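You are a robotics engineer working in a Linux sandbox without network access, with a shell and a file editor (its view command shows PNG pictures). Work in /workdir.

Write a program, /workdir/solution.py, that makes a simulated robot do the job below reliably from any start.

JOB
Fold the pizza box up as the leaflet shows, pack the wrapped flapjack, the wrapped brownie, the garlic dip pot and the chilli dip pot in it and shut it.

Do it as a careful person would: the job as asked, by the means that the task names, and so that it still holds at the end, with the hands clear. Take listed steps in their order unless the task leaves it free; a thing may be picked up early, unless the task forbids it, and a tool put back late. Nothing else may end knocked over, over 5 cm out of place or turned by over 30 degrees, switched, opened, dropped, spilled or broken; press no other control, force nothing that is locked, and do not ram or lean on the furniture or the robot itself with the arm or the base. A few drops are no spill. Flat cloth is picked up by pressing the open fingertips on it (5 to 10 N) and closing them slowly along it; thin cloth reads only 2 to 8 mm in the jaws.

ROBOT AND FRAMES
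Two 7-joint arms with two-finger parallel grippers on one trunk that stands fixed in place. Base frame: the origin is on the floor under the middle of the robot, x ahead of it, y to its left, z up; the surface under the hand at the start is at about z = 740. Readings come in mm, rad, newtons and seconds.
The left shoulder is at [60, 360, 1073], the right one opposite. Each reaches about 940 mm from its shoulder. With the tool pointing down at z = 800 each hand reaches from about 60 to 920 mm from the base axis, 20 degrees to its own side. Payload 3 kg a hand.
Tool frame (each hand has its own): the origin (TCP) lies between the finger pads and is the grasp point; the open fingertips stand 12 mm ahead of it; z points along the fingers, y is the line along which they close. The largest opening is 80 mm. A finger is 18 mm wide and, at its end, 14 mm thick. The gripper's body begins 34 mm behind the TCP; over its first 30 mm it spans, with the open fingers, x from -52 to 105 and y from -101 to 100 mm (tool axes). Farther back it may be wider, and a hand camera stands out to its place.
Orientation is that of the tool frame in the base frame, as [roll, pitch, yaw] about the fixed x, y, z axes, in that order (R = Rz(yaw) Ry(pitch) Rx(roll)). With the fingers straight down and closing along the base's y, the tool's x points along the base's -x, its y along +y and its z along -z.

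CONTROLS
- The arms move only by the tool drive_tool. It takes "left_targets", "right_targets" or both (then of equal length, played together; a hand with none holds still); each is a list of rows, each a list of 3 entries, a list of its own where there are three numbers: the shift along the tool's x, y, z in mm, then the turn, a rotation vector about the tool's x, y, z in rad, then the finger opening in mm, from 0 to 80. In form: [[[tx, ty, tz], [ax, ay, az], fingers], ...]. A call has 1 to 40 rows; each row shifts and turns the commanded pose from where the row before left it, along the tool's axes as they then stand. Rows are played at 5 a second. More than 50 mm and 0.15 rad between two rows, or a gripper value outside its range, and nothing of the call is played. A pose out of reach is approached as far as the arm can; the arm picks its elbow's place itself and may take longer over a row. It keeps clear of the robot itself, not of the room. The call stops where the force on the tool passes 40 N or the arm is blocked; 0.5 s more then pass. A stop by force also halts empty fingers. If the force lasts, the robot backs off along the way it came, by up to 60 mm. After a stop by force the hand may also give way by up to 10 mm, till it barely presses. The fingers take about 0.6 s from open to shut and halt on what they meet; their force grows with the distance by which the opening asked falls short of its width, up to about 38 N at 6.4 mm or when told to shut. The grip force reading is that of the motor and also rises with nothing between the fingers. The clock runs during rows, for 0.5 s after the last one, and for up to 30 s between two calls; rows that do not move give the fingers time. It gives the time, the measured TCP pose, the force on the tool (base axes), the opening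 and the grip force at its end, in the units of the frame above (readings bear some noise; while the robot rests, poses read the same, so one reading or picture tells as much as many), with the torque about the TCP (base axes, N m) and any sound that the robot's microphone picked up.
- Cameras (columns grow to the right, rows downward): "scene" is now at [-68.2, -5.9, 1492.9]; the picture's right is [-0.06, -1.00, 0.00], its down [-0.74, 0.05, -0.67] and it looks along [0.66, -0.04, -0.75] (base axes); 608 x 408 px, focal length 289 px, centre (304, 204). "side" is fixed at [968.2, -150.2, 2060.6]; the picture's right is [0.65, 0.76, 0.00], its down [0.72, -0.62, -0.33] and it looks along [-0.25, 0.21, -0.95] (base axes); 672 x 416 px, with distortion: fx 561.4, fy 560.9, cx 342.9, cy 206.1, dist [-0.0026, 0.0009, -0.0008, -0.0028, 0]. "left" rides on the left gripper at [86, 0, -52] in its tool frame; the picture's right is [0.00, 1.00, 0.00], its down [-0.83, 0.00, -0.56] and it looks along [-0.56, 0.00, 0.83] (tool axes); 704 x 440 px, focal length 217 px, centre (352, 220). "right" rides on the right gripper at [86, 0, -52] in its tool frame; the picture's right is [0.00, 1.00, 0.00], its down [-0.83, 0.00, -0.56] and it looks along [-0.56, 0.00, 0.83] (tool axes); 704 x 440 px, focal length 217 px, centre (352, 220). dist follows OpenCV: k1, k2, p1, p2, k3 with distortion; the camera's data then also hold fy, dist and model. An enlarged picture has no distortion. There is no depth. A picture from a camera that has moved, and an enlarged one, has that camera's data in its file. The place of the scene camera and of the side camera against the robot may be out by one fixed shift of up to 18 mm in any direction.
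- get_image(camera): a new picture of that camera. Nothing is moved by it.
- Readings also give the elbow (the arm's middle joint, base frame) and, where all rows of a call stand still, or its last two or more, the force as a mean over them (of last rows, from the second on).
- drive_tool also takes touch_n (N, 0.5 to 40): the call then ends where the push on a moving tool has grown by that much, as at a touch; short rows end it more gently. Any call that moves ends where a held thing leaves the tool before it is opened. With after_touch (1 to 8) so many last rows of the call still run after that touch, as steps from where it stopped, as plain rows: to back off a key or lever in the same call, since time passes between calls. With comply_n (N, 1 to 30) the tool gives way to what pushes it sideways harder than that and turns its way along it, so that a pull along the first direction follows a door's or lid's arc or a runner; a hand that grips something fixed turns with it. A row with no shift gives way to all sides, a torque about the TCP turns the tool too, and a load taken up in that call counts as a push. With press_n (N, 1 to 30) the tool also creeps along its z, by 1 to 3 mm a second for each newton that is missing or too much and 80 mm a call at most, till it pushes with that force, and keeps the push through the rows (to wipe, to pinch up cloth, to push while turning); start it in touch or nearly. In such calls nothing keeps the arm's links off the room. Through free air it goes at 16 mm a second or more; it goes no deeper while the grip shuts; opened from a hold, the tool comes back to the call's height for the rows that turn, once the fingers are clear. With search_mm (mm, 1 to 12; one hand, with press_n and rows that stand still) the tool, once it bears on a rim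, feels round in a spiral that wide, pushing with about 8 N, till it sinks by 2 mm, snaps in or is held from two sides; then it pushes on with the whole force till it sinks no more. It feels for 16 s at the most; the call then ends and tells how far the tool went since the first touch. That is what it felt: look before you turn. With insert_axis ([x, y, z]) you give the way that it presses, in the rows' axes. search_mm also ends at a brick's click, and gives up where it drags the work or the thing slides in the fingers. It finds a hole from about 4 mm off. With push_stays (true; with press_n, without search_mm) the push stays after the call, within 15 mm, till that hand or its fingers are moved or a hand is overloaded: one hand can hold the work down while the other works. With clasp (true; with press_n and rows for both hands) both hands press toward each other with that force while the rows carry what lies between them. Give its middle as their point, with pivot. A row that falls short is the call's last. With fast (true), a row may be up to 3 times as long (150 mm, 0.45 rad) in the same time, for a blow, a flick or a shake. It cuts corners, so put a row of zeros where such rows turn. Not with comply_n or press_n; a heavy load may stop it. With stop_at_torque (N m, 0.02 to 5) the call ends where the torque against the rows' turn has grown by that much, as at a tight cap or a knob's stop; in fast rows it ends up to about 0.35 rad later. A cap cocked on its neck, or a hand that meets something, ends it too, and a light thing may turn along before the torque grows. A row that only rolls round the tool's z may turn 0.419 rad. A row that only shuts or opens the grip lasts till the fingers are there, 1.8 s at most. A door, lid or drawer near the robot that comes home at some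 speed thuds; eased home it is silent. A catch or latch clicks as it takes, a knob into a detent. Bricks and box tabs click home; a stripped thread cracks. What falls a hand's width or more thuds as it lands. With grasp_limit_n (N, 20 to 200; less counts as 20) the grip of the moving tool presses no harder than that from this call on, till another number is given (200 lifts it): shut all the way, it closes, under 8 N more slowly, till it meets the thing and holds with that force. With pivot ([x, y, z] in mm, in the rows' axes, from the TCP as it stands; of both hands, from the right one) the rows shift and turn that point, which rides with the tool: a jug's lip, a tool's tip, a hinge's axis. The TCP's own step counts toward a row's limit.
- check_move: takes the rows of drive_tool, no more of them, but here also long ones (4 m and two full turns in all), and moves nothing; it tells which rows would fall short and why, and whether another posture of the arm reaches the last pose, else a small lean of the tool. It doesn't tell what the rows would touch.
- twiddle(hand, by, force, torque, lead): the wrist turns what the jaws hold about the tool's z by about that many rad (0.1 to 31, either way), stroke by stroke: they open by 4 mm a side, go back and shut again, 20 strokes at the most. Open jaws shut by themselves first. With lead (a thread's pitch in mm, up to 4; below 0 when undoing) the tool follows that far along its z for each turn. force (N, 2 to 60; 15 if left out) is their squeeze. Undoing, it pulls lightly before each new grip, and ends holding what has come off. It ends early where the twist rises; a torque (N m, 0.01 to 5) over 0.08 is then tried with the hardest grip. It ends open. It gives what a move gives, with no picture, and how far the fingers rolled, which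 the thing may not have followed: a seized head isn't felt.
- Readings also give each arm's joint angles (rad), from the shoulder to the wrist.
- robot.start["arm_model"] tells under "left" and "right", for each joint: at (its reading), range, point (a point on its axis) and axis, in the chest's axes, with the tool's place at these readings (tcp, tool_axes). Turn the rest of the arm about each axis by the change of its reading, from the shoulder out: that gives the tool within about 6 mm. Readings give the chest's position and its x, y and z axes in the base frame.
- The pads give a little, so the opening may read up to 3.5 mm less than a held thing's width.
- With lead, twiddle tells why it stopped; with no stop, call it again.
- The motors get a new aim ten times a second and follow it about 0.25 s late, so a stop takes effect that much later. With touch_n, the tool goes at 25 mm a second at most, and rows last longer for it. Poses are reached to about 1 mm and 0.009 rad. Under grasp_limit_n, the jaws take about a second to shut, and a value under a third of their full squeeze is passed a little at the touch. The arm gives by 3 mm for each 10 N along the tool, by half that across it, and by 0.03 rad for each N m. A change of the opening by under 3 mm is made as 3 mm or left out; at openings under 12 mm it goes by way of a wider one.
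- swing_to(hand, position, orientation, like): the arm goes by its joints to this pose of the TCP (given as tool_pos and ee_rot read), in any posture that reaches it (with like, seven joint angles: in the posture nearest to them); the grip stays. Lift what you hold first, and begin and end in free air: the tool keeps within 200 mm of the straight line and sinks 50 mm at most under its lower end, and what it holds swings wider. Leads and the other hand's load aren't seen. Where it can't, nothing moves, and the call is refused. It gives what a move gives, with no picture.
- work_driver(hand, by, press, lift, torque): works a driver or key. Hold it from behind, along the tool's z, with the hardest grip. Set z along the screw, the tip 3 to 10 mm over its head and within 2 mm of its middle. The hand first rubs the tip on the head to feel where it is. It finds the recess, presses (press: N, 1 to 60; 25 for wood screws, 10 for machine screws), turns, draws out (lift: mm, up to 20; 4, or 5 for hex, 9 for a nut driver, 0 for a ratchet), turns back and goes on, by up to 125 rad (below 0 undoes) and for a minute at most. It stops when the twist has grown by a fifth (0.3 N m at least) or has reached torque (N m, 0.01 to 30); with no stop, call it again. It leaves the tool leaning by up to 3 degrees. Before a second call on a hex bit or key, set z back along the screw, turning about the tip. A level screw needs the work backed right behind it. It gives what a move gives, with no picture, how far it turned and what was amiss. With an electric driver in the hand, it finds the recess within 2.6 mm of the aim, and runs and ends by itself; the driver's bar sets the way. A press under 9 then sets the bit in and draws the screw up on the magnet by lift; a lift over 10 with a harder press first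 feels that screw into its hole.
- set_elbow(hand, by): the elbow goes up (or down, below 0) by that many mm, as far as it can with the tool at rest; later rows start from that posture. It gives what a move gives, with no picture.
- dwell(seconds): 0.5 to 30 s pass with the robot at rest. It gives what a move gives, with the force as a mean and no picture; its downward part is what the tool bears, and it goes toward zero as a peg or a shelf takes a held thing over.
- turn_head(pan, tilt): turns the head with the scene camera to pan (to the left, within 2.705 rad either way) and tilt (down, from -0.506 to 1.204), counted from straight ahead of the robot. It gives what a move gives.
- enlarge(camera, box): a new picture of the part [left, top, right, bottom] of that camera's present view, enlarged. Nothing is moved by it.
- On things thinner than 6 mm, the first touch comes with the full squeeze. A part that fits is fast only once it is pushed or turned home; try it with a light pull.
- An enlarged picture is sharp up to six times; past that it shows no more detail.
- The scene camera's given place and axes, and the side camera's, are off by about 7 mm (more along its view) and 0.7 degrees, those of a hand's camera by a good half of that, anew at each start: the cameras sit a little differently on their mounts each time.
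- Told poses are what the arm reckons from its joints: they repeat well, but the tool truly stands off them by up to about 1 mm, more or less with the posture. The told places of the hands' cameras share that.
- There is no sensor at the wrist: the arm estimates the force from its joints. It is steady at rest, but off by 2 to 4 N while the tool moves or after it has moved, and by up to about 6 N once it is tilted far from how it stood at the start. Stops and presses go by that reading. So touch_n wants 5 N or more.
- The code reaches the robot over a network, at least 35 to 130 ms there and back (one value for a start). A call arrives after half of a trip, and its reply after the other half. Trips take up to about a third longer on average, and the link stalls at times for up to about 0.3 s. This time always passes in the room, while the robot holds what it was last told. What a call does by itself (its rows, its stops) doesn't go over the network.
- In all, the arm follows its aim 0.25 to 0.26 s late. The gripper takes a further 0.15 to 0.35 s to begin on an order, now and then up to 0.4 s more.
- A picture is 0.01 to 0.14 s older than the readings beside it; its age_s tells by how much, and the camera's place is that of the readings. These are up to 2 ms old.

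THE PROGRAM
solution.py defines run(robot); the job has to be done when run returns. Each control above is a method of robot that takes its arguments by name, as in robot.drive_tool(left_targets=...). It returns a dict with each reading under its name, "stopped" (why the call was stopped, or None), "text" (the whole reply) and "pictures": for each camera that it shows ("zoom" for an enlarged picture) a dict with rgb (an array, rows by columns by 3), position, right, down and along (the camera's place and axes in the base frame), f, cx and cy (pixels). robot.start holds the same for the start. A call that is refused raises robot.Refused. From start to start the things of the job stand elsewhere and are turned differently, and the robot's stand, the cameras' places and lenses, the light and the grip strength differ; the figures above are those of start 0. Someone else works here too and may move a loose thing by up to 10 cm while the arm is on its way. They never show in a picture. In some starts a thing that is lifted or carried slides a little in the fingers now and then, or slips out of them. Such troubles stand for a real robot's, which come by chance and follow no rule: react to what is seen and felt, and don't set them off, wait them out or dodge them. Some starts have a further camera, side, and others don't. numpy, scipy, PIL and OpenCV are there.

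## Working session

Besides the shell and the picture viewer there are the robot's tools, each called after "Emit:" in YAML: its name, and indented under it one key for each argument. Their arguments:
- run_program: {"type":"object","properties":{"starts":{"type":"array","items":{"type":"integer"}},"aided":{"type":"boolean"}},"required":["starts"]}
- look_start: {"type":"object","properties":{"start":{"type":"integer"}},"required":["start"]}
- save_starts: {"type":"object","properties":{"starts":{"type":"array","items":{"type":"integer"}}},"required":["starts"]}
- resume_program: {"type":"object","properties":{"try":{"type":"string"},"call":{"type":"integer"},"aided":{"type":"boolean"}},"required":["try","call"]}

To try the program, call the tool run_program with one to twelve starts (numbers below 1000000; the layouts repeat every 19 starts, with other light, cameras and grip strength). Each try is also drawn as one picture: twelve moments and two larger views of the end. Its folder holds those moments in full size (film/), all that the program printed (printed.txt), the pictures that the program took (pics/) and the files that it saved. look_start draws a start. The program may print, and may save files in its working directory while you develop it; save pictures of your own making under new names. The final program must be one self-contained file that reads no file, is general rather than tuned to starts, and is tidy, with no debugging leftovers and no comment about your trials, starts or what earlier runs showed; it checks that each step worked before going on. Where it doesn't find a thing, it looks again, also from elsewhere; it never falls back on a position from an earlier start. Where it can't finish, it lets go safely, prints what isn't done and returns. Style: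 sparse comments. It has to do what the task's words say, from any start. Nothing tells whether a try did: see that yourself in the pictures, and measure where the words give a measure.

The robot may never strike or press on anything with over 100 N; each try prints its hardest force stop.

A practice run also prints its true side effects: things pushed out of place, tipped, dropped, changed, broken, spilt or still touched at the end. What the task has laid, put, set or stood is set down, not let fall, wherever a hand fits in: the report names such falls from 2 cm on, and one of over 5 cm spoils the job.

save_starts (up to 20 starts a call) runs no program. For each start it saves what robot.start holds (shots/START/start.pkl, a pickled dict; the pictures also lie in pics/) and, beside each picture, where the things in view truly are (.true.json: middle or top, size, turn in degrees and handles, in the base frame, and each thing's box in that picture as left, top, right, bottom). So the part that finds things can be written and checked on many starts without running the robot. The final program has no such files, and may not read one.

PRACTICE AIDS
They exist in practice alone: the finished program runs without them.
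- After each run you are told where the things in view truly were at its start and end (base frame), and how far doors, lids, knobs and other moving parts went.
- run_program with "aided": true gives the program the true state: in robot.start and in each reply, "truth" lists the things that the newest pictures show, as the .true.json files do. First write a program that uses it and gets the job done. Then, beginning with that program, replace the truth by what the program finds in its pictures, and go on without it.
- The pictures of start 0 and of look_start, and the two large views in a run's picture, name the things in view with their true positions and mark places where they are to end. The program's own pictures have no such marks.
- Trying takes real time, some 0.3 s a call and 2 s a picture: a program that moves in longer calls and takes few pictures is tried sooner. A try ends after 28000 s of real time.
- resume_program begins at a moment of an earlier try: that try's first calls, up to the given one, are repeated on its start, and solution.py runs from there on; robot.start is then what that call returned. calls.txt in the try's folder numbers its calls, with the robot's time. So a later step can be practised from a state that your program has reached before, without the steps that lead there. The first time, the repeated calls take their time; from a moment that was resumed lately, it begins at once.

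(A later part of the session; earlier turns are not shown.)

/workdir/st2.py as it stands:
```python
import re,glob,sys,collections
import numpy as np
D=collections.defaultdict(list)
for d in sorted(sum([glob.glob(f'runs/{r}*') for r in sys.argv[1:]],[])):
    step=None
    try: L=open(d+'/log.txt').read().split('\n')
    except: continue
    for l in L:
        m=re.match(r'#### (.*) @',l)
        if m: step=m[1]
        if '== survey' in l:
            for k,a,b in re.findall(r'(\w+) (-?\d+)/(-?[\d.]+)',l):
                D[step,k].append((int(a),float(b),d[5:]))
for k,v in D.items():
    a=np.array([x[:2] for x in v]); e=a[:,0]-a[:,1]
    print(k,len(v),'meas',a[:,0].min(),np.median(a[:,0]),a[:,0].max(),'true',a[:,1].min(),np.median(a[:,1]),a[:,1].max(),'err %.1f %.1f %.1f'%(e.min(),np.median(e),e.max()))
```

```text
The box is folded, packed and shut.

start 49: the program ran to its end; ended at 706 s after 472 calls; force stops 1, the hardest at 40 N; side effects: none; picture: runs/074_start49/film.png
truly, at the start (base frame, mm): pizza box middle [623.0, 152.0, 741.0], turned -11.0 degrees; wrapped flapjack middle [496.0, -184.0, 761.0], turned -83.0 degrees; pizza box inside top [624.0, 154.0, 743.0], turned -11.0 degrees; wrapped brownie middle [572.0, -175.0, 763.0], turned -83.0 degrees; garlic dip pot middle [410.0, -152.0, 765.0], turned -83.0 degrees; chilli dip pot middle [420.0, -236.0, 765.0], turned -83.0 degrees; pizza box right side middle [732.0, 130.0, 741.0], turned to 0.0 degrees (shut 90.0, open 0.0); pizza box back wall middle [646.0, 266.0, 741.0], turned to 0.0 degrees (shut 90.0, open 0.0); small flame crown middle [515.0, -460.0, 757.0], turned -90.0 degrees; pizza box right back ear middle [755.0, 243.0, 741.0], turned to 0.0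 degrees (shut 90.0, open 0.0); pizza box leaflet middle [910.0, 163.0, 873.0], turned -88.0 degrees; burner cap middle [595.0, -460.0, 748.0], turned -90.0 degrees; pizza box left side middle [514.0, 174.0, 741.0], turned to 0.0 degrees (shut 90.0, open 0.0); pizza box front wall middle [601.0, 38.0, 741.0], turned to -0.0 degrees (shut 90.0, open 0.0); green board middle [495.0, -184.0, 745.0], turned -83.0 degrees; pizza box right front ear middle [709.0, 15.0, 741.0], turned to 0.0 degrees (shut 90.0, open 0.0)
truly, at the end (base frame, mm): pizza box middle [468.0, 86.0, 741.0], turned 6.0 degrees; wrapped flapjack middle [430.0, 57.0, 754.0], turned -84.0 degrees; pizza box inside top [468.0, 87.0, 743.0], turned 6.0 degrees; wrapped brownie middle [501.0, 130.0, 756.0], turned -84.0 degrees; garlic dip pot middle [425.0, 140.0, 758.0], turned -67.0 degrees; chilli dip pot middle [502.0, 57.0, 758.0], turned -93.0 degrees; pizza box wall top middle [477.0, -7.0, 781.0], turned to 80.1 degrees (shut 90.0, open 0.0); pizza box front wall middle [478.0, -11.0, 761.0], turned to 89.3 degrees (shut 90.0, open 0.0); pizza box inner wall middle [477.0, -4.0, 763.0], turned to 98.7 degrees (shut 90.0, open 0.0); pizza box lid flap middle [476.0, 1.0, 763.0], turned to 85.6 degrees (shut 90.0, open 0.0); pizza box right back ear middle [527.0, 186.0, 761.0], turned to 89.3 degrees (shut 90.0, open 0.0); pizza box back wall middle [458.0, 183.0, 761.0], turned to 86.8 degrees (shut 90.0, open 0.0); pizza box right front ear middle [544.0, 0.0, 761.0], turned to 89.5 degrees (shut 90.0, open 0.0); pizza box left front ear middle [410.0, -14.0, 761.0], turned to 89.5 degrees (shut 90.0, open 0.0); pizza box lid middle [467.0, 93.0, 779.0], turned to 93.7 degrees (shut 90.0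, open 0.0); pizza box left back ear middle [390.0, 172.0, 761.0], turned to 89.3 degrees (shut 90.0, open 0.0)
truly, parts that move: pizza box right side turns from 90 (shut) to 0 (open) degrees: 0 at the start, 0 to 156.4 on the way, 89.9 at the end; pizza box back wall turns from 90 (shut) to 0 (open) degrees: 0 at the start, -2.4 to 90.7 on the way, 86.8 at the end; pizza box right back ear turns from 90 (shut) to 0 (open) degrees: 0 at the start, -65 to 151.2 on the way, 89.3 at the end; pizza box left side turns from 90 (shut) to 0 (open) degrees: 0 at the start, 0 to 158.2 on the way, 90.3 at the end; pizza box front wall turns from 90 (shut) to 0 (open) degrees: -0 at the start, -0 to 91.3 on the way, 89.3 at the end; pizza box right front ear turns from 90 (shut) to 0 (open) degrees: 0 at the start, -65.1 to 153.9 on the way, 89.5 at the end; pizza box left back ear turns from 90 (shut) to 0 (open) degrees: 0 at the start, -71.4 to 159.9 on the way, 89.3 at the end; pizza box left front ear turns from 90 (shut) to 0 (open) degrees: 0 at the start, -68 to 157.7 on the way, 89.5 at the end
moving the box: stopped in row 11 (right hand): the force on the tool passed its limit at 40 N (the readings a
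The box is folded, packed and shut.

start 53: the program ran to its end; ended at 748 s after 497 calls; force stops 1, the hardest at 40 N; side effects: none; picture: runs/074_start53/film.png
truly, at the start (base frame, mm): pizza box middle [622.0, 104.0, 741.0], turned 6.0 degrees; wrapped flapjack middle [499.0, -250.0, 761.0], turned 132.0 degrees; pizza box inside top [622.0, 106.0, 743.0], turned 6.0 degrees; wrapped brownie middle [442.0, -302.0, 763.0], turned 132.0 degrees; garlic dip pot middle [587.0, -227.0, 765.0], turned 132.0 degrees; chilli dip pot middle [531.0, -164.0, 765.0], turned 132.0 degrees; pizza box left side middle [512.0, 91.0, 741.0], turned to 0.0 degrees (shut 90.0, open 0.0); pizza box back wall middle [609.0, 219.0, 741.0], turned to 0.0 degrees (shut 90.0, open 0.0); pizza box left back ear middle [499.0, 206.0, 741.0], turned to 0.0 degrees (shut 90.0, open 0.0); pizza box right side middle [733.0, 116.0, 741.0], turned to 0.0 degrees (shut 90.0, open 0.0); pizza box front wall middle [635.0, -12.0, 741.0], turned to -0.0 degrees (shut 90.0, open 0.0); small flame crown middle [515.0, -460.0, 757.0], turned -90.0 degrees; pizza box left front ear middle [525.0, -25.0, 741.0], turned to 0.0 degrees (shut 90.0, open 0.0); pizza box right back ear middle [719.0, 231.0, 741.0], turned to 0.0 degrees (shut 90.0, open 0.0); pizza box wall top middle [638.0, -34.0, 741.0], turned to 0.0 degrees (shut 90.0, open 0.0); pizza box lid middle [597.0, 330.0, 741.0], turned to 0.0 degrees (shut 90.0, open 0.0)
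truly, at the end (base frame, mm): pizza box middle [483.0, 79.0, 741.0], turned 5.0 degrees; wrapped flapjack middle [449.0, 52.0, 754.0], turned 95.0 degrees; pizza box inside top [483.0, 80.0, 743.0], turned 5.0 degrees; wrapped brownie middle [519.0, 127.0, 756.0], turned 95.0 degrees; garlic dip pot middle [442.0, 134.0, 758.0], turned 147.0 degrees; chilli dip pot middle [519.0, 50.0, 758.0], turned 121.0 degrees; pizza box wall top middle [492.0, -14.0, 781.0], turned to 80.1 degrees (shut 90.0, open 0.0); pizza box lid flap middle [491.0, -6.0, 765.0], turned to 86.1 degrees (shut 90.0, open 0.0); pizza box inner wall middle [491.0, -11.0, 763.0], turned to 98.7 degrees (shut 90.0, open 0.0); pizza box front wall middle [492.0, -18.0, 761.0], turned to 89.3 degrees (shut 90.0, open 0.0); pizza box back wall middle [474.0, 176.0, 761.0], turned to 86.8 degrees (shut 90.0, open 0.0); pizza box right back ear middle [543.0, 178.0, 761.0], turned to 89.3 degrees (shut 90.0, open 0.0); pizza box right front ear middle [559.0, -8.0, 761.0], turned to 89.5 degrees (shut 90.0, open 0.0); pizza box left front ear middle [425.0, -21.0, 761.0], turned to 89.5 degrees (shut 90.0, open 0.0); pizza box lid middle [482.0, 86.0, 780.0], turned to 93.2 degrees (shut 90.0, open 0.0); pizza box left back ear middle [406.0, 165.0, 761.0], turned to 89.3 degrees (shut 90.0, open 0.0)
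truly, parts that move: pizza box left side turns from 90 (shut) to 0 (open) degrees: 0 at the start, 0 to 157.6 on the way, 90.3 at the end; pizza box back wall turns from 90 (shut) to 0 (open) degrees: 0 at the start, -2.3 to 90.7 on the way, 86.8 at the end; pizza box left back ear turns from 90 (shut) to 0 (open) degrees: 0 at the start, -69.2 to 154.7 on the way, 89.3 at the end; pizza box right side turns from 90 (shut) to 0 (open) degrees: 0 at the start, 0 to 158.5 on the way, 90.3 at the end; pizza box front wall turns from 90 (shut) to 0 (open) degrees: -0 at the start, -0 to 91.1 on the way, 89.3 at the end; pizza box left front ear turns from 90 (shut) to 0 (open) degrees: 0 at the start, -68.9 to 154.6 on the way, 89.5 at the end; pizza box right back ear turns from 90 (shut) to 0 (open) degrees: 0 at the start, -72.3 to 155.6 on the way, 89.3 at the end; pizza box wall top turns from 90 (shut) to 0 (open) degrees: 0 at the start, 0 to 98.4 on the way, 80.1 at the end
moving the box: stopped in row 26 (right hand): the force on the tool passed its limit at 40 N (the readings a
The box is folded, packed and shut.

start 54: the program ran to its end; ended at 718 s after 473 calls; force stops 1, the hardest at 40 N; side effects: none; picture: runs/074_start54/film.png
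truly, at the start (base frame, mm): pizza box middle [574.0, 161.0, 741.0], turned 8.0 degrees; wrapped flapjack middle [536.0, -187.0, 761.0], turned -5.0 degrees; pizza box inside top [574.0, 162.0, 743.0], turned 8.0 degrees; wrapped brownie middle [543.0, -110.0, 763.0], turned -5.0 degrees; garlic dip pot middle [486.0, -263.0, 765.0], turned -5.0 degrees; chilli dip pot middle [570.0, -271.0, 765.0], turned -5.0 degrees; pizza box left front ear middle [480.0, 29.0, 741.0], turned to 0.0 degrees (shut 90.0, open 0.0); small flame crown middle [515.0, -410.0, 757.0], turned -90.0 degrees; pizza box left side middle [464.0, 145.0, 741.0], turned to 0.0 degrees (shut 90.0, open 0.0); burner cap middle [595.0, -410.0, 748.0], turned -90.0 degrees; pizza box front wall middle [590.0, 45.0, 741.0], turned to -0.0 degrees (shut 90.0, open 0.0); pizza box wall top middle [593.0, 23.0, 741.0], turned to 0.0 degrees (shut 90.0, open 0.0); pizza box inner wall middle [596.0, 1.0, 741.0], turned to 0.0 degrees (shut 90.0, open 0.0); burner head middle [550.0, -520.0, 765.0], turned -90.0 degrees; pizza box left back ear middle [449.0, 260.0, 741.0], turned to 0.0 degrees (shut 90.0, open 0.0); green board middle [535.0, -188.0, 745.0], turned -5.0 degrees
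truly, at the end (base frame, mm): pizza box middle [467.0, 93.0, 741.0], turned 6.0 degrees; wrapped flapjack middle [433.0, 67.0, 754.0], turned 96.0 degrees; pizza box inside top [467.0, 95.0, 743.0], turned 6.0 degrees; wrapped brownie middle [501.0, 140.0, 756.0], turned 97.0 degrees; garlic dip pot middle [427.0, 149.0, 758.0], turned 26.0 degrees; chilli dip pot middle [505.0, 65.0, 758.0], turned -15.0 degrees; pizza box wall top middle [477.0, 0.0, 781.0], turned to 80.0 degrees (shut 90.0, open 0.0); pizza box lid flap middle [477.0, 9.0, 764.0], turned to 85.9 degrees (shut 90.0, open 0.0); pizza box right back ear middle [526.0, 194.0, 761.0], turned to 89.3 degrees (shut 90.0, open 0.0); pizza box inner wall middle [477.0, 4.0, 763.0], turned to 98.8 degrees (shut 90.0, open 0.0); pizza box front wall middle [478.0, -3.0, 761.0], turned to 89.3 degrees (shut 90.0, open 0.0); pizza box back wall middle [457.0, 190.0, 761.0], turned to 86.8 degrees (shut 90.0, open 0.0); pizza box right front ear middle [544.0, 8.0, 761.0], turned to 89.5 degrees (shut 90.0, open 0.0); pizza box left front ear middle [411.0, -7.0, 761.0], turned to 89.5 degrees (shut 90.0, open 0.0); pizza box lid middle [466.0, 100.0, 780.0], turned to 93.4 degrees (shut 90.0, open 0.0); pizza box left back ear middle [388.0, 179.0, 761.0], turned to 89.3 degrees (shut 90.0, open 0.0)
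truly, parts that move: pizza box left front ear turns from 90 (shut) to 0 (open) degrees: 0 at the start, -67.7 to 158.6 on the way, 89.5 at the end; pizza box left side turns from 90 (shut) to 0 (open) degrees: 0 at the start, 0 to 158.2 on the way, 90.3 at the end; pizza box front wall turns from 90 (shut) to 0 (open) degrees: -0 at the start, -0 to 91.1 on the way, 89.3 at the end; pizza box wall top turns from 90 (shut) to 0 (open) degrees: 0 at the start, 0 to 98.5 on the way, 80 at the end; pizza box inner wall turns from 90 (shut) to 0 (open) degrees: 0 at the start, 0 to 110.6 on the way, 98.8 at the end; pizza box left back ear turns from 90 (shut) to 0 (open) degrees: 0 at the start, -71.2 to 159.8 on the way, 89.3 at the end; pizza box back wall turns from 90 (shut) to 0 (open) degrees: 0 at the start, -2.6 to 90.7 on the way, 86.8 at the end; pizza box left lid wing turns from 90 (shut) to 0 (open) degrees: 0 at the start, 0 to 172 on the way, 98.3 at the end
moving the box: stopped in row 12 (right hand): the force on the tool passed its limit at 40 N (the readings a
wrapped flapjack packed: stopped in row 3 (right hand): the force on the tool changed by as much as was asked;
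The box is folded, packed and shut.

start 55: the program ran to its end; ended at 701 s after 448 calls; force stops 0; side effects: none; picture: runs/074_start55/film.png
truly, at the start (base frame, mm): pizza box middle [631.0, 217.0, 741.0], turned 125.0 degrees; wrapped flapjack middle [607.0, -171.0, 761.0], turned -108.0 degrees; pizza box inside top [630.0, 216.0, 743.0], turned 125.0 degrees; wrapped brownie middle [680.0, -195.0, 763.0], turned -108.0 degrees; garlic dip pot middle [544.0, -105.0, 765.0], turned -108.0 degrees; chilli dip pot middle [517.0, -185.0, 765.0], turned -108.0 degrees; small flame crown middle [565.0, -360.0, 757.0], turned -90.0 degrees; pizza box right side middle [567.0, 308.0, 741.0], turned to 0.0 degrees (shut 90.0, open 0.0); green board middle [606.0, -170.0, 745.0], turned -108.0 degrees; burner cap middle [645.0, -360.0, 748.0], turned -90.0 degrees; pizza box right back ear middle [473.0, 241.0, 741.0], turned to 0.0 degrees (shut 90.0, open 0.0); pizza box right front ear middle [664.0, 375.0, 741.0], turned to 0.0 degrees (shut 90.0, open 0.0); pizza box back wall middle [536.0, 150.0, 741.0], turned to 0.0 degrees (shut 90.0, open 0.0); drip dish middle [425.0, -435.0, 749.0], turned -90.0 degrees; pizza box front wall middle [726.0, 284.0, 741.0], turned to -0.0 degrees (shut 90.0, open 0.0); burner head middle [600.0, -470.0, 765.0], turned -90.0 degrees
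truly, at the end (base frame, mm): pizza box middle [456.0, 108.0, 741.0], turned 8.0 degrees; wrapped flapjack middle [422.0, 77.0, 754.0], turned -82.0 degrees; pizza box inside top [456.0, 110.0, 743.0], turned 8.0 degrees; wrapped brownie middle [489.0, 153.0, 756.0], turned -82.0 degrees; garlic dip pot middle [412.0, 159.0, 758.0], turned -90.0 degrees; chilli dip pot middle [493.0, 79.0, 758.0], turned -116.0 degrees; pizza box wall top middle [468.0, 15.0, 781.0], turned to 79.4 degrees (shut 90.0, open 0.0); pizza box right back ear middle [512.0, 210.0, 761.0], turned to 89.3 degrees (shut 90.0, open 0.0); pizza box front wall middle [469.0, 12.0, 761.0], turned to 89.3 degrees (shut 90.0, open 0.0); pizza box inner wall middle [468.0, 19.0, 763.0], turned to 99.4 degrees (shut 90.0, open 0.0); pizza box lid flap middle [467.0, 24.0, 764.0], turned to 85.7 degrees (shut 90.0, open 0.0); pizza box right front ear middle [535.0, 25.0, 761.0], turned to 89.5 degrees (shut 90.0, open 0.0); pizza box back wall middle [442.0, 205.0, 761.0], turned to 86.8 degrees (shut 90.0, open 0.0); pizza box left front ear middle [402.0, 6.0, 761.0], turned to 89.5 degrees (shut 90.0, open 0.0); pizza box lid middle [455.0, 115.0, 780.0], turned to 93.7 degrees (shut 90.0, open 0.0); pizza box right lid wing middle [539.0, 124.0, 765.0], turned to 98.3 degrees (shut 90.0, open 0.0)
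truly, parts that move: pizza box right side turns from 90 (shut) to 0 (open) degrees: 0 at the start, 0 to 157.8 on the way, 90.2 at the end; pizza box right back ear turns from 90 (shut) to 0 (open) degrees: 0 at the start, -69.9 to 154.9 on the way, 89.3 at the end; pizza box right front ear turns from 90 (shut) to 0 (open) degrees: 0 at the start, -69 to 156.3 on the way, 89.5 at the end; pizza box back wall turns from 90 (shut) to 0 (open) degrees: 0 at the start, -2.4 to 90.6 on the way, 86.8 at the end; pizza box front wall turns from 90 (shut) to 0 (open) degrees: -0 at the start, -0 to 91 on the way, 89.3 at the end; pizza box left lid wing turns from 90 (shut) to 0 (open) degrees: 0 at the start, 0 to 172 on the way, 97.1 at the end; pizza box lid turns from 90 (shut) to 0 (open) degrees: 0 at the start, -1.8 to 93.7 on the way, 93.7 at the end; pizza box lid flap turns from 90 (shut) to 0 (open) degrees: 0 at the start, -0.2 to 111.2 on the way, 85.7 at the end
The box is folded, packed and shut.

start 40: the program ran to its end; ended at 702 s after 457 calls; force stops 0; side effects: none; picture: runs/074_start40/film.png
truly, at the start (base frame, mm): pizza box middle [675.0, 82.0, 741.0], turned 3.0 degrees; wrapped flapjack middle [594.0, -236.0, 761.0], turned 65.0 degrees; pizza box inside top [675.0, 84.0, 743.0], turned 3.0 degrees; wrapped brownie middle [524.0, -204.0, 763.0], turned 65.0 degrees; garlic dip pot middle [650.0, -308.0, 765.0], turned 65.0 degrees; chilli dip pot middle [685.0, -232.0, 765.0], turned 65.0 degrees; pizza box left back ear middle [558.0, 191.0, 741.0], turned to 0.0 degrees (shut 90.0, open 0.0); pizza box left side middle [564.0, 75.0, 741.0], turned to 0.0 degrees (shut 90.0, open 0.0); pizza box back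 wall middle [668.0, 198.0, 741.0], turned to 0.0 degrees (shut 90.0, open 0.0); pizza box left lid wing middle [560.0, 305.0, 741.0], turned to 0.0 degrees (shut 90.0, open 0.0); pizza box lid middle [662.0, 309.0, 741.0], turned to 0.0 degrees (shut 90.0, open 0.0); small flame crown middle [615.0, -460.0, 757.0], turned -90.0 degrees; pizza box left front ear middle [572.0, -42.0, 741.0], turned to 0.0 degrees (shut 90.0, open 0.0); green board middle [595.0, -236.0, 745.0], turned 65.0 degrees; burner cap middle [695.0, -460.0, 748.0], turned -90.0 degrees; pizza box front wall middle [682.0, -34.0, 741.0], turned to -0.0 degrees (shut 90.0, open 0.0)
truly, at the end (base frame, mm): pizza box middle [525.0, 47.0, 741.0], turned 12.0 degrees; wrapped flapjack middle [491.0, 14.0, 754.0], turned 101.0 degrees; pizza box inside top [525.0, 49.0, 743.0], turned 12.0 degrees; wrapped brownie middle [553.0, 96.0, 756.0], turned 102.0 degrees; garlic dip pot middle [477.0, 97.0, 758.0], turned 87.0 degrees; chilli dip pot middle [564.0, 21.0, 758.0], turned 61.0 degrees; pizza box wall top middle [544.0, -45.0, 781.0], turned to 78.3 degrees (shut 90.0, open 0.0); pizza box lid flap middle [542.0, -37.0, 764.0], turned to 85.8 degrees (shut 90.0, open 0.0); pizza box inner wall middle [543.0, -41.0, 763.0], turned to 100.4 degrees (shut 90.0, open 0.0); pizza box front wall middle [544.0, -48.0, 761.0], turned to 89.4 degrees (shut 90.0, open 0.0); pizza box back wall middle [505.0, 143.0, 761.0], turned to 86.8 degrees (shut 90.0, open 0.0); pizza box left front ear middle [478.0, -58.0, 761.0], turned to 89.5 degrees (shut 90.0, open 0.0); pizza box right back ear middle [574.0, 152.0, 761.0], turned to 89.3 degrees (shut 90.0, open 0.0); pizza box lid middle [523.0,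 54.0, 780.0], turned to 93.6 degrees (shut 90.0, open 0.0); pizza box right front ear middle [610.0, -31.0, 761.0], turned to 89.5 degrees (shut 90.0, open 0.0); pizza box left back ear middle [438.0, 125.0, 761.0], turned to 89.3 degrees (shut 90.0, open 0.0)
truly, parts that move: pizza box left back ear turns from 90 (shut) to 0 (open) degrees: 0 at the start, -71.1 to 159.3 on the way, 89.3 at the end; pizza box left side turns from 90 (shut) to 0 (open) degrees: 0 at the start, 0 to 158.2 on the way, 90.2 at the end; pizza box back wall turns from 90 (shut) to 0 (open) degrees: 0 at the start, -2.3 to 90.7 on the way, 86.8 at the end; pizza box left lid wing turns from 90 (shut) to 0 (open) degrees: 0 at the start, 0 to 169.2 on the way, 94.1 at the end; pizza box lid turns from 90 (shut) to 0 (open) degrees: 0 at the start, -2 to 93.6 on the way, 93.6 at the end; pizza box left front ear turns from 90 (shut) to 0 (open) degrees: 0 at the start, -67.9 to 160.5 on the way, 89.5 at the end; pizza box front wall turns from 90 (shut) to 0 (open) degrees: -0 at the start, -0 to 91.6 on the way, 89.4 at the end; pizza box wall top turns from 90 (shut) to 0 (open) degrees: 0 at the start, 0 to 97.7 on the way, 78.3 at the end
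The box is folded, packed and shut.

start 41: the program ran to its end; ended at 709 s after 456 calls; force stops 0; side effects: none; picture: runs/074_start41/film.png
truly, at the start (base frame, mm): pizza box middle [633.0, 116.0, 741.0], turned 46.0 degrees; wrapped flapjack middle [555.0, -258.0, 761.0], turned -150.0 degrees; pizza box inside top [632.0, 117.0, 743.0], turned 46.0 degrees; wrapped brownie middle [594.0, -325.0, 763.0], turned -150.0 degrees; garlic dip pot middle [551.0, -167.0, 765.0], turned -150.0 degrees; chilli dip pot middle [478.0, -209.0, 765.0], turned -150.0 degrees; green board middle [555.0, -257.0, 745.0], turned -150.0 degrees; pizza box right side middle [711.0, 196.0, 741.0], turned to 0.0 degrees (shut 90.0, open 0.0); pizza box back wall middle [550.0, 197.0, 741.0], turned to 0.0 degrees (shut 90.0, open 0.0); pizza box front wall middle [717.0, 35.0, 741.0], turned to -0.0 degrees (shut 90.0, open 0.0); pizza box left side middle [556.0, 36.0, 741.0], turned to 0.0 degrees (shut 90.0, open 0.0); small flame crown middle [565.0, -460.0, 757.0], turned -90.0 degrees; pizza box right back ear middle [628.0, 276.0, 741.0], turned to 0.0 degrees (shut 90.0, open 0.0); pizza box wall top middle [733.0, 19.0, 741.0], turned to 0.0 degrees (shut 90.0, open 0.0); pizza box right front ear middle [795.0, 114.0, 741.0], turned to 0.0 degrees (shut 90.0, open 0.0); pizza box left back ear middle [473.0, 117.0, 741.0], turned to 0.0 degrees (shut 90.0, open 0.0)
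truly, at the end (base frame, mm): pizza box middle [492.0, 61.0, 741.0], turned 6.0 degrees; wrapped flapjack middle [456.0, 31.0, 754.0], turned -84.0 degrees; pizza box inside top [492.0, 63.0, 743.0], turned 6.0 degrees; wrapped brownie middle [527.0, 106.0, 756.0], turned -83.0 degrees; garlic dip pot middle [450.0, 114.0, 758.0], turned -133.0 degrees; chilli dip pot middle [528.0, 32.0, 758.0], turned -160.0 degrees; pizza box wall top middle [502.0, -32.0, 781.0], turned to 78.8 degrees (shut 90.0, open 0.0); pizza box lid flap middle [501.0, -23.0, 764.0], turned to 85.8 degrees (shut 90.0, open 0.0); pizza box inner wall middle [501.0, -28.0, 763.0], turned to 99.9 degrees (shut 90.0, open 0.0); pizza box front wall middle [502.0, -35.0, 761.0], turned to 89.4 degrees (shut 90.0, open 0.0); pizza box back wall middle [482.0, 158.0, 761.0], turned to 86.8 degrees (shut 90.0, open 0.0); pizza box right back ear middle [551.0, 162.0, 761.0], turned to 89.3 degrees (shut 90.0, open 0.0); pizza box left front ear middle [435.0, -39.0, 761.0], turned to 89.5 degrees (shut 90.0, open 0.0); pizza box right front ear middle [569.0, -24.0, 761.0], turned to 89.5 degrees (shut 90.0, open 0.0); pizza box lid middle [491.0, 68.0, 780.0], turned to 93.6 degrees (shut 90.0, open 0.0); pizza box left back ear middle [413.0, 147.0, 761.0], turned to 89.3 degrees (shut 90.0, open 0.0)
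truly, parts that move: pizza box right side turns from 90 (shut) to 0 (open) degrees: 0 at the start, 0 to 158.2 on the way, 90 at the end; pizza box back wall turns from 90 (shut) to 0 (open) degrees: 0 at the start, -2.3 to 90.7 on the way, 86.8 at the end; pizza box front wall turns from 90 (shut) to 0 (open) degrees: -0 at the start, -0 to 91.6 on the way, 89.4 at the end; pizza box left side turns from 90 (shut) to 0 (open) degrees: 0 at the start, 0 to 157.9 on the way, 90 at the end; pizza box right back ear turns from 90 (shut) to 0 (open) degrees: 0 at the start, -71.4 to 155.4 on the way, 89.3 at the end; pizza box wall top turns from 90 (shut) to 0 (open) degrees: 0 at the start, 0 to 97.7 on the way, 78.8 at the end; pizza box right front ear turns from 90 (shut) to 0 (open) degrees: 0 at the start, -67.9 to 156.4 on the way, 89.5 at the end; pizza box left back ear turns from 90 (shut) to 0 (open) degrees: 0 at the start, -70.1 to 155.9 on the way, 89.3 at the end
The box is folded, packed and shut.

start 43: the program ran to its end; ended at 684 s after 456 calls; force stops 0; side effects: none; picture: runs/074_start43/film.png
truly, at the start (base frame, mm): pizza box middle [626.0, 213.0, 741.0], turned 34.0 degrees; wrapped flapjack middle [630.0, -80.0, 761.0], turned -95.0 degrees; pizza box inside top [625.0, 214.0, 743.0], turned 34.0 degrees; wrapped brownie middle [706.0, -86.0, 763.0], turned -95.0 degrees; garlic dip pot middle [552.0, -31.0, 765.0], turned -95.0 degrees; chilli dip pot middle [546.0, -115.0, 765.0], turned -95.0 degrees; small flame crown middle [565.0, -360.0, 757.0], turned -90.0 degrees; burner cap middle [645.0, -360.0, 748.0], turned -90.0 degrees; pizza box back wall middle [561.0, 310.0, 741.0], turned to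 0.0 degrees (shut 90.0, open 0.0); green board middle [629.0, -80.0, 745.0], turned -95.0 degrees; pizza box right back ear middle [654.0, 371.0, 741.0], turned to 0.0 degrees (shut 90.0, open 0.0); pizza box lid middle [500.0, 402.0, 741.0], turned to 0.0 degrees (shut 90.0, open 0.0); burner head middle [600.0, -470.0, 765.0], turned -90.0 degrees; pizza box left back ear middle [470.0, 247.0, 741.0], turned to 0.0 degrees (shut 90.0, open 0.0); pizza box right side middle [718.0, 275.0, 741.0], turned to 0.0 degrees (shut 90.0, open 0.0); pizza box right lid wing middle [583.0, 461.0, 741.0], turned to 0.0 degrees (shut 90.0, open 0.0)
truly, at the end (base frame, mm): pizza box middle [423.0, 156.0, 741.0], turned 3.0 degrees; wrapped flapjack middle [385.0, 128.0, 754.0], turned -87.0 degrees; pizza box inside top [423.0, 158.0, 743.0], turned 3.0 degrees; wrapped brownie middle [460.0, 199.0, 756.0], turned -86.0 degrees; garlic dip pot middle [384.0, 210.0, 758.0], turned -82.0 degrees; chilli dip pot middle [457.0, 124.0, 758.0], turned -108.0 degrees; pizza box wall top middle [427.0, 63.0, 781.0], turned to 78.8 degrees (shut 90.0, open 0.0); pizza box right front ear middle [495.0, 66.0, 761.0], turned to 89.5 degrees (shut 90.0, open 0.0); pizza box right back ear middle [487.0, 253.0, 761.0], turned to 89.3 degrees (shut 90.0, open 0.0); pizza box front wall middle [428.0, 60.0, 761.0], turned to 89.4 degrees (shut 90.0, open 0.0); pizza box inner wall middle [427.0, 67.0, 763.0], turned to 100.0 degrees (shut 90.0, open 0.0); pizza box lid flap middle [427.0, 71.0, 762.0], turned to 85.2 degrees (shut 90.0, open 0.0); pizza box back wall middle [418.0, 254.0, 761.0], turned to 86.9 degrees (shut 90.0, open 0.0); pizza box lid middle [422.0, 163.0, 779.0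], turned to 94.2 degrees (shut 90.0, open 0.0); pizza box right lid wing middle [507.0, 165.0, 764.0], turned to 97.6 degrees (shut 90.0, open 0.0); pizza box right side middle [514.0, 161.0, 761.0], turned to 89.8 degrees (shut 90.0, open 0.0)
truly, parts that move: pizza box back wall turns from 90 (shut) to 0 (open) degrees: 0 at the start, -2.7 to 90.7 on the way, 86.9 at the end; pizza box right back ear turns from 90 (shut) to 0 (open) degrees: 0 at the start, -58.4 to 154.6 on the way, 89.3 at the end; pizza box lid turns from 90 (shut) to 0 (open) degrees: 0 at the start, -1.7 to 94.2 on the way, 94.2 at the end; pizza box left back ear turns from 90 (shut) to 0 (open) degrees: 0 at the start, -68.3 to 155.6 on the way, 89.3 at the end; pizza box right side turns from 90 (shut) to 0 (open) degrees: 0 at the start, 0 to 154.5 on the way, 89.8 at the end; pizza box right lid wing turns from 90 (shut) to 0 (open) degrees: 0 at the start, 0 to 172 on the way, 97.6 at the end; pizza box left lid wing turns from 90 (shut) to 0 (open) degrees: 0 at the start, 0 to 172 on the way, 96.4 at the end; pizza box left front ear turns from 90 (shut) to 0 (open) degrees: 0 at the start, -68.3 to 156.2 on the way, 89.5 at the end
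The box is folded, packed and shut.

start 46: the program ran to its end; ended at 676 s after 450 calls; force stops 0; side effects: none; picture: runs/074_start46/film.png
truly, at the start (base frame, mm): pizza box middle [590.0, 200.0, 741.0], turned 71.0 degrees; wrapped flapjack middle [526.0, -119.0, 761.0], turned 99.0 degrees; pizza box inside top [588.0, 200.0, 743.0], turned 71.0 degrees; wrapped brownie middle [450.0, -131.0, 763.0], turned 99.0 degrees; garlic dip pot middle [612.0, -148.0, 765.0], turned 99.0 degrees; chilli dip pot middle [599.0, -65.0, 765.0], turned 99.0 degrees; pizza box right side middle [627.0, 305.0, 741.0], turned to 0.0 degrees (shut 90.0, open 0.0); pizza box right back ear middle [518.0, 343.0, 741.0], turned to 0.0 degrees (shut 90.0, open 0.0); pizza box back wall middle [480.0, 238.0, 741.0], turned to 0.0 degrees (shut 90.0, open 0.0); pizza box right front ear middle [737.0, 266.0, 741.0], turned to 0.0 degrees (shut 90.0, open 0.0); pizza box front wall middle [700.0, 161.0, 741.0], turned to -0.0 degrees (shut 90.0, open 0.0); pizza box wall top middle [721.0, 154.0, 741.0], turned to 0.0 degrees (shut 90.0, open 0.0); pizza box left side middle [553.0, 95.0, 741.0], turned to 0.0 degrees (shut 90.0, open 0.0); pizza box inner wall middle [742.0, 146.0, 741.0], turned to 0.0 degrees (shut 90.0, open 0.0); burner cap middle [595.0, -360.0, 748.0], turned -90.0 degrees; pizza box left back ear middle [444.0, 133.0, 741.0], turned to 0.0 degrees (shut 90.0, open 0.0)
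truly, at the end (base frame, mm): pizza box middle [438.0, 109.0, 741.0], turned 6.0 degrees; wrapped flapjack middle [402.0, 81.0, 754.0], turned 96.0 degrees; pizza box inside top [438.0, 111.0, 743.0], turned 6.0 degrees; wrapped brownie middle [473.0, 155.0, 756.0], turned 96.0 degrees; garlic dip pot middle [396.0, 163.0, 758.0], turned 116.0 degrees; chilli dip pot middle [474.0, 80.0, 758.0], turned 89.0 degrees; pizza box wall top middle [448.0, 16.0, 781.0], turned to 79.0 degrees (shut 90.0, open 0.0); pizza box right back ear middle [497.0, 209.0, 761.0], turned to 89.3 degrees (shut 90.0, open 0.0); pizza box right front ear middle [515.0, 23.0, 761.0], turned to 89.5 degrees (shut 90.0, open 0.0); pizza box lid flap middle [447.0, 24.0, 764.0], turned to 85.8 degrees (shut 90.0, open 0.0); pizza box inner wall middle [448.0, 20.0, 763.0], turned to 99.8 degrees (shut 90.0, open 0.0); pizza box front wall middle [448.0, 13.0, 761.0], turned to 89.4 degrees (shut 90.0, open 0.0); pizza box back wall middle [428.0, 206.0, 761.0], turned to 86.8 degrees (shut 90.0, open 0.0); pizza box lid middle [437.0, 116.0, 780.0], turned to 93.6 degrees (shut 90.0, open 0.0); pizza box left front ear middle [381.0, 9.0, 761.0], turned to 89.5 degrees (shut 90.0, open 0.0); pizza box right lid wing middle [523.0, 123.0, 765.0], turned to 94.8 degrees (shut 90.0, open 0.0)
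truly, parts that move: pizza box right side turns from 90 (shut) to 0 (open) degrees: 0 at the start, 0 to 158.4 on the way, 90.7 at the end; pizza box right back ear turns from 90 (shut) to 0 (open) degrees: 0 at the start, -71.8 to 153.5 on the way, 89.3 at the end; pizza box back wall turns from 90 (shut) to 0 (open) degrees: 0 at the start, -2.4 to 90.7 on the way, 86.8 at the end; pizza box right front ear turns from 90 (shut) to 0 (open) degrees: 0 at the start, -67.6 to 156.5 on the way, 89.5 at the end; pizza box front wall turns from 90 (shut) to 0 (open) degrees: -0 at the start, -0 to 91.4 on the way, 89.4 at the end; pizza box wall top turns from 90 (shut) to 0 (open) degrees: 0 at the start, 0 to 98.7 on the way, 79 at the end; pizza box left side turns from 90 (shut) to 0 (open) degrees: 0 at the start, 0 to 158 on the way, 90 at the end; pizza box inner wall turns from 90 (shut) to 0 (open) degrees: 0 at the start, 0 to 110.8 on the way, 99.8 at the end
The box is folded, packed and shut.

start 47: the program ran to its end; ended at 701 s after 452 calls; force stops 0; side effects: none; picture: runs/074_start47/film.png
truly, at the start (base frame, mm): pizza box middle [658.0, 279.0, 741.0], turned 1.0 degrees; wrapped flapjack middle [504.0, -4.0, 761.0], turned -86.0 degrees; pizza box inside top [658.0, 281.0, 743.0], turned 1.0 degrees; wrapped brownie middle [581.0, 1.0, 763.0], turned -86.0 degrees; garlic dip pot middle [421.0, 33.0, 765.0], turned -86.0 degrees; chilli dip pot middle [426.0, -51.0, 765.0], turned -86.0 degrees; green board middle [503.0, -4.0, 745.0], turned -86.0 degrees; pizza box left side middle [547.0, 277.0, 741.0], turned to 0.0 degrees (shut 90.0, open 0.0); pizza box left back ear middle [545.0, 393.0, 741.0],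 turned to 0.0 degrees (shut 90.0, open 0.0); small flame crown middle [515.0, -260.0, 757.0], turned -90.0 degrees; pizza box left front ear middle [548.0, 160.0, 741.0], turned to 0.0 degrees (shut 90.0, open 0.0); pizza box back wall middle [656.0, 395.0, 741.0], turned to 0.0 degrees (shut 90.0, open 0.0); pizza box front wall middle [659.0, 163.0, 741.0], turned to -0.0 degrees (shut 90.0, open 0.0); burner cap middle [595.0, -260.0, 748.0], turned -90.0 degrees; pizza box wall top middle [660.0, 140.0, 741.0], turned to 0.0 degrees (shut 90.0, open 0.0); pizza box inner wall middle [660.0, 117.0, 741.0], turned to 0.0 degrees (shut 90.0, open 0.0)
truly, at the end (base frame, mm): pizza box middle [400.0, 192.0, 741.0], turned 5.0 degrees; wrapped flapjack middle [363.0, 166.0, 754.0], turned -85.0 degrees; pizza box inside top [399.0, 194.0, 743.0], turned 5.0 degrees; wrapped brownie middle [435.0, 237.0, 756.0], turned -85.0 degrees; garlic dip pot middle [359.0, 247.0, 758.0], turned -71.0 degrees; chilli dip pot middle [434.0, 162.0, 758.0], turned -97.0 degrees; pizza box wall top middle [408.0, 99.0, 781.0], turned to 78.5 degrees (shut 90.0, open 0.0); pizza box right front ear middle [475.0, 105.0, 761.0], turned to 89.5 degrees (shut 90.0, open 0.0); pizza box right back ear middle [460.0, 291.0, 761.0], turned to 89.3 degrees (shut 90.0, open 0.0); pizza box inner wall middle [407.0, 103.0, 763.0], turned to 100.2 degrees (shut 90.0, open 0.0); pizza box front wall middle [408.0, 96.0, 761.0], turned to 89.4 degrees (shut 90.0, open 0.0); pizza box lid flap middle [407.0, 107.0, 763.0], turned to 85.6 degrees (shut 90.0, open 0.0); green board middle [503.0, -4.0, 745.0], turned -86.0 degrees; pizza box back wall middle [391.0, 290.0, 761.0], turned to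 86.9 degrees (shut 90.0, open 0.0); pizza box right lid wing middle [484.0, 204.0, 765.0], turned to 98.6 degrees (shut 90.0, open 0.0); pizza box right side middle [491.0, 200.0, 761.0], turned to 90.1 degrees (shut 90.0, open 0.0)
truly, parts that move: pizza box left side turns from 90 (shut) to 0 (open) degrees: 0 at the start, 0 to 152.2 on the way, 89.8 at the end; pizza box left back ear turns from 90 (shut) to 0 (open) degrees: 0 at the start, -51.3 to 157.2 on the way, 89.3 at the end; pizza box left front ear turns from 90 (shut) to 0 (open) degrees: 0 at the start, -51.4 to 154.4 on the way, 89.5 at the end; pizza box back wall turns from 90 (shut) to 0 (open) degrees: 0 at the start, -2.4 to 90.7 on the way, 86.9 at the end; pizza box front wall turns from 90 (shut) to 0 (open) degrees: -0 at the start, -0 to 91.7 on the way, 89.4 at the end; pizza box wall top turns from 90 (shut) to 0 (open) degrees: 0 at the start, 0 to 97.4 on the way, 78.5 at the end; pizza box inner wall turns from 90 (shut) to 0 (open) degrees: 0 at the start, 0 to 108.8 on the way, 100.2 at the end; pizza box left lid wing turns from 90 (shut) to 0 (open) degrees: 0 at the start, 0 to 172 on the way, 98.8 at the end
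The box is folded, packed and shut.
```

```bash
cd /workdir; python3 st2.py 074; W=200 ./R 074_start54 'flapjack packed @' 'brownie packed @' | cut -c1-170
```

```text
('first side eased', 'Rs') 13 meas 2.0 10.0 11.0 true 1.9 10.7 11.1 err -1.1 -0.1 0.4
('second side eased', 'Ls') 12 meas 9.0 10.5 11.0 true 10.4 10.6 10.8 err -1.5 -0.2 0.6
('first side up', 'Rs') 12 meas 87.0 91.0 93.0 true 88.9 93.2 94.1 err -2.7 -1.8 -1.1
('second side up', 'Ls') 12 meas 89.0 91.0 93.0 true 89.2 93.15 93.6 err -3.6 -1.6 -0.2
('back ears in', 'Rbe') 12 meas 87.0 92.0 98.0 true 87.0 89.1 90.5 err -0.8 2.6 8.2
('back ears in', 'Lbe') 12 meas 88.0 88.0 89.0 true 88.7 90.5 92.4 err -4.4 -2.1 -0.7
('front ears in', 'Rfe') 12 meas 87.0 90.5 93.0 true 87.2 89.6 91.1 err -2.7 1.2 3.3
('front ears in', 'Lfe') 12 meas 88.0 93.0 94.0 true 88.4 90.8 92.7 err -2.8 1.8 5.3
('front wall eased', 'Fw') 12 meas 7.0 8.0 8.0 true 7.2 7.35 8.1 err -0.5 0.6 0.8
('front wall up', 'Fw') 12 meas 44.0 45.5 46.0 true 37.2 43.0 44.7 err -0.6 2.2 8.8
('front wall rolled over', 'Fw') 12 meas 83.0 85.5 88.0 true 89.3 89.3 89.4 err -6.4 -3.8 -1.3
('back wall up', 'Bw') 12 meas 32.0 32.0 32.0 true 32.8 32.9 33.2 err -1.2 -0.9 -0.8
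('first wing in', 'Rw') 12 meas 89.0 93.0 101.0 true 95.1 97.95 98.9 err -9.9 -4.0 5.9
('second wing in', 'Lw') 12 meas 89.0 93.5 96.0 true 94.5 98.75 99.6 err -6.5 -4.9 -3.6
('flap in', 'Fl') 12 meas 53.0 63.0 74.0 true 63.1 63.45 64.1 err -10.3 -0.7 10.5
('lid shut', 'Bw') 12 meas 84.0 85.0 87.0 true 86.8 86.8 86.9 err -2.9 -1.8 0.2
('lid shut', 'Lid') 12 meas 90.0 94.0 97.0 true 93.2 93.65 94.2 err -4.2 0.5 3.2
#### wrapped flapjack packed @331 t=516.8
[332 521] travel:196<see_food:909 l[8 383 252]F[0 0 0]o24 r[54 -214 86]F[1 1 1]o60 
 == food @333 wrapped brownie [543.1 -109. 750. -5.] err [0.1 1. 0.] [0.94, 0.97]
[334 524] travel:196<see_food:909 l[8 383 252]F[0 1 -1]o24 r[-20 -360 86]F[1 0 2]o67 
 == food @335 garlic dip pot [485. -263.5 750. 0.] err [-1. -0.5 5.] [0.91, 0.91]
[336 525] travel:196<see_food:909 l[7 383 252]F[0 2 0]o24 r[63 -376 87]F[1 1 2]o67 
 == food @337 chilli dip pot [570. -269.5 750. 0.] err [0. 1.5 5.] [0.93, 0.93]
[338 528] travel:196<see_food:909 l[8 383 252]F[0 1 1]o24 r[38 -289 86]F[1 -1 1]o56 
 == food @339 wrapped flapjack [535.4 -186. 750. -5.] err [-0.6 1. 0.] [0.91, 0.92]
[340 530] travel:196<see_food:909 l[8 383 252]F[0 1 1]o24 r[38 -289 86]F[1 0 1]o56 
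 == food @341 wrapped flapjack [536.4 -186.6 750. -5.] err [0.4 0.4 0.] [0.9, 0.93]
[342 531] pick_up:1207<stow:1234 r[39 -290 61]F[1 -1 1]o56 flapjack=[555 -163 761 -6 0]
[343 534] pick_up:1208<stow:1234 r[39 -290 32]F[-1 0 1]o56 STOP stopped in row 3 (right hand): the force on the tool changed by as much as was asked; the commanded ["stop
PRINT wrapped flapjack packed: stopped in row 3 (right hand): the force on the tool changed by as much as was asked; the commanded pose now lies on the row's line, as far
[344 536] let_go:818 l[7 383 252]F[0 1 0]o70 r[39 -290 32]F[0 0 1]o56 
[345 537] let_go:822 l[7 383 302]F[2 1 -2]o70 r[39 -290 81]F[0 0 1]o56 
[346 541] travel:196<survey:780 l[49 135 250]F[0 1 0]o70 r[20 -142 249]F[0 0 1]o56 
 == survey @349 [466.6 96.1 6.4] err [-0.4 0.1 0.4] [1.0] 
[350 545] travel:196<see_food:909 l[5 382 250]F[0 -1 0]o70 r[54 -212 85]F[0 0 3]o60 
 == food @351 wrapped brownie [542.5 -110. 750. -5.] err [-0.5 0. 0.] [0.94, 0.96]
[352 548] travel:196<see_food:909 l[6 382 250]F[0 1 0]o70 r[-22 -359 86]F[2 1 2]o67 
 == food @353 garlic dip pot [485. -264. 750. 0.] err [-1. -1. 5.] [0.91, 0.92]
[354 550] travel:196<see_food:909 l[6 382 250]F[0 2 -1]o70 r[62 -375 86]F[2 1 1]o67 
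 == food @355 chilli dip pot [569.5 -271. 750. 0.] err [-0.5 0. 5.] [0.93, 0.93]
[356 552] travel:196<see_food:909 l[6 382 250]F[0 2 0]o70 r[39 -288 85]F[3 0 1]o56 
 == food @357 wrapped flapjack [556. -162.7 750. -6.] err [1. -0.7 0.] [0.91, 0.92]
[358 554] travel:196<see_food:909 l[5 382 250]F[0 2 -1]o70 r[60 -267 85]F[1 0 2]o56 
 == food @359 wrapped flapjack [555.5 -162.7 750. -6.] err [0.5 -0.7 0.] [0.92, 0.93]
[360 557] travel:196<see_food:909 l[6 382 250]F[0 1 -2]o70 r[-22 -359 86]F[1 -1 0]o67 
 == food @361 garlic dip pot [484.5 -264.5 750. 0.] err [-1.5 -1.5 5.] [0.9, 0.91]
[362 558] pick_up:1207<stow:1234 r[-23 -360 61]F[0 0 2]o67 
[363 561] pick_up:1208<stow:1234 r[-22 -360 17]F[1 -1 2]o67 
[364 563] pick_up:1209<stow:1234 r[-22 -360 17]F[1 -1 2]o48g19 
[365 564] stow:1236<pack:1258 r[-23 -361 55]F[2 0 0]o48g18 garlic=[485 -263 804 -5 0]
[366 567] travel:196<stow:1237 r[-34 58 54]F[1 -2 1]o48g19 garlic=[426 151 802 26 0]
 == glance @368 err [-0.4 0.1 0.4] [0.99] 
[369 568] travel:196<set_down:1219 r[-34 57 53]F[1 0 0]o48g18 
[370 570] set_down:1220<stow:1239 r[-34 57 20]F[0 1 1]o48g19 garlic=[426 150 768 26 0]
[371 571] set_down:1223<stow:1239 r[-34 57 15]F[1 0 1]o48g19 garlic=[426 151 763 26 0]
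[372 572] set_down:1223<stow:1239 r[-34 57 11]F[0 1 1]o48g19 garlic=[426 151 760 26 0]
[373 574] set_down:1223<stow:1239 r[-34 58 10]F[0 -1 5]o48g19 garlic=[426 152 758 26 0]
[374 576] set_down:1226<stow:1239 r[-34 58 10]F[0 1 2]o56 
[375 577] set_down:1227<stow:1239 r[-34 57 87]F[1 1 0]o56 
[376 578] travel:196<see_food:909 l[6 382 250]F[1 1 0]o70 r[-34 57 83]F[2 1 2]o67 
 == food @377 garlic dip pot [426.2 151.2 742.8 86.4] err [-0.8 -0.8 60.4] [0.93, 0.94]
[378 582] travel:196<see_food:909 l[6 382 250]F[1 2 0]o70 r[61 -375 85]F[1 1 1]o67 
 == food @379 chilli dip pot [570. -270.5 750. 0.] err [0. 0.5 5.] [0.91, 0.93]
[380 584] pick_up:1207<stow:1234 r[62 -376 61]F[3 1 1]o67 
[381 587] pick_up:1208<stow:1234 r[62 -376 16]F[0 0 1]o67 
[382 589] pick_up:1209<stow:1234 r[62 -376 16]F[0 0 1]o47g19 
[383 590] stow:1236<pack:1258 r[62 -376 55]F[0 1 0]o47g19 chilli=[570 -271 804 -5 0]
[384 593] travel:196<stow:1237 r[34 -33 53]F[2 0 1]o47g19 chilli=[504 67 802 -15 0]
 == glance @386 err [-0.4 0.1 0.4] [0.91] 
[387 594] travel:196<set_down:1219 r[35 -33 53]F[1 2 1]o47g18 
[388 596] set_down:1220<stow:1239 r[35 -33 20]F[1 1 1]o47g19 chilli=[504 67 769 -15 0]
[389 597] set_down:1223<stow:1239 r[34 -33 15]F[1 1 0]o47g18 chilli=[504 67 764 -15 0]
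[390 598] set_down:1223<stow:1239 r[34 -33 11]F[1 1 1]o47g19 chilli=[504 67 760 -15 0]
[391 599] set_down:1223<stow:1239 r[35 -33 9]F[0 0 4]o47g19 chilli=[504 67 758 -15 0]
[392 601] set_down:1226<stow:1239 r[34 -33 7]F[0 0 2]o56 
[393 602] set_down:1227<stow:1239 r[34 -33 87]F[1 0 0]o56 
[394 604] travel:196<see_food:909 l[5 382 250]F[1 2 0]o70 r[35 -33 84]F[3 0 1]o67 
 == food @395 chilli dip pot [504.5 67.4 742.8 60.4] err [0.5 0.4 75.4] [0.93, 0.94]
[396 607] travel:196<see_food:909 l[6 382 250]F[1 2 0]o70 r[60 -267 84]F[0 1 2]o56 
 == food @397 wrapped flapjack [554.5 -163.1 750. -7.] err [-0.5 -1.1 -1.] [0.89, 0.92]
[398 608] pick_up:1207<stow:1234 r[88 -274 59]F[2 0 1]o56 
[399 611] pick_up:1208<stow:1234 r[88 -275 15]F[1 2 1]o56 
[400 613] pick_up:1209<stow:1234 r[88 -275 16]F[1 1 1]o42g20 
[401 614] stow:1236<pack:1258 r[88 -274 55]F[1 -1 -1]o42g19 flapjack=[555 -163 800 -7 0]
[402 618] travel:196<stow:1237 r[-37 7 53]F[1 -1 -1]o42g20 flapjack=[431 70 799 96 1]
 == glance @404 err [-0.4 0.1 0.4] [0.98] 
[405 620] travel:196<set_down:1219 r[-37 7 53]F[2 -1 -1]o42g20 
[406 621] set_down:1220<stow:1239 r[-37 6 20]F[0 0 -1]o42g20 flapjack=[432 69 766 96 1]
[407 622] set_down:1223<stow:1239 r[-37 6 15]F[1 0 0]o42g20 flapjack=[432 69 761 96 1]
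[408 624] set_down:1223<stow:1239 r[-37 6 11]F[0 0 0]o42g20 flapjack=[432 69 757 96 1]
[409 625] set_down:1223<stow:1239 r[-37 7 9]F[1 1 3]o42g20 flapjack=[432 69 754 96 0]
[410 627] set_down:1226<stow:1239 r[-37 7 7]F[1 0 2]o51 
[411 628] set_down:1227<stow:1239 r[-37 7 87]F[1 1 -1]o51 
[412 630] travel:196<see_food:909 l[6 382 250]F[0 2 0]o70 r[-37 -23 84]F[-1 1 2]o56 
 == food @413 wrapped flapjack [431.8 70.1 742.8 96.4] err [-0.2 1.1 0.4] [0.91, 0.91]
#### wrapped brownie packed @413 t=629.8
```

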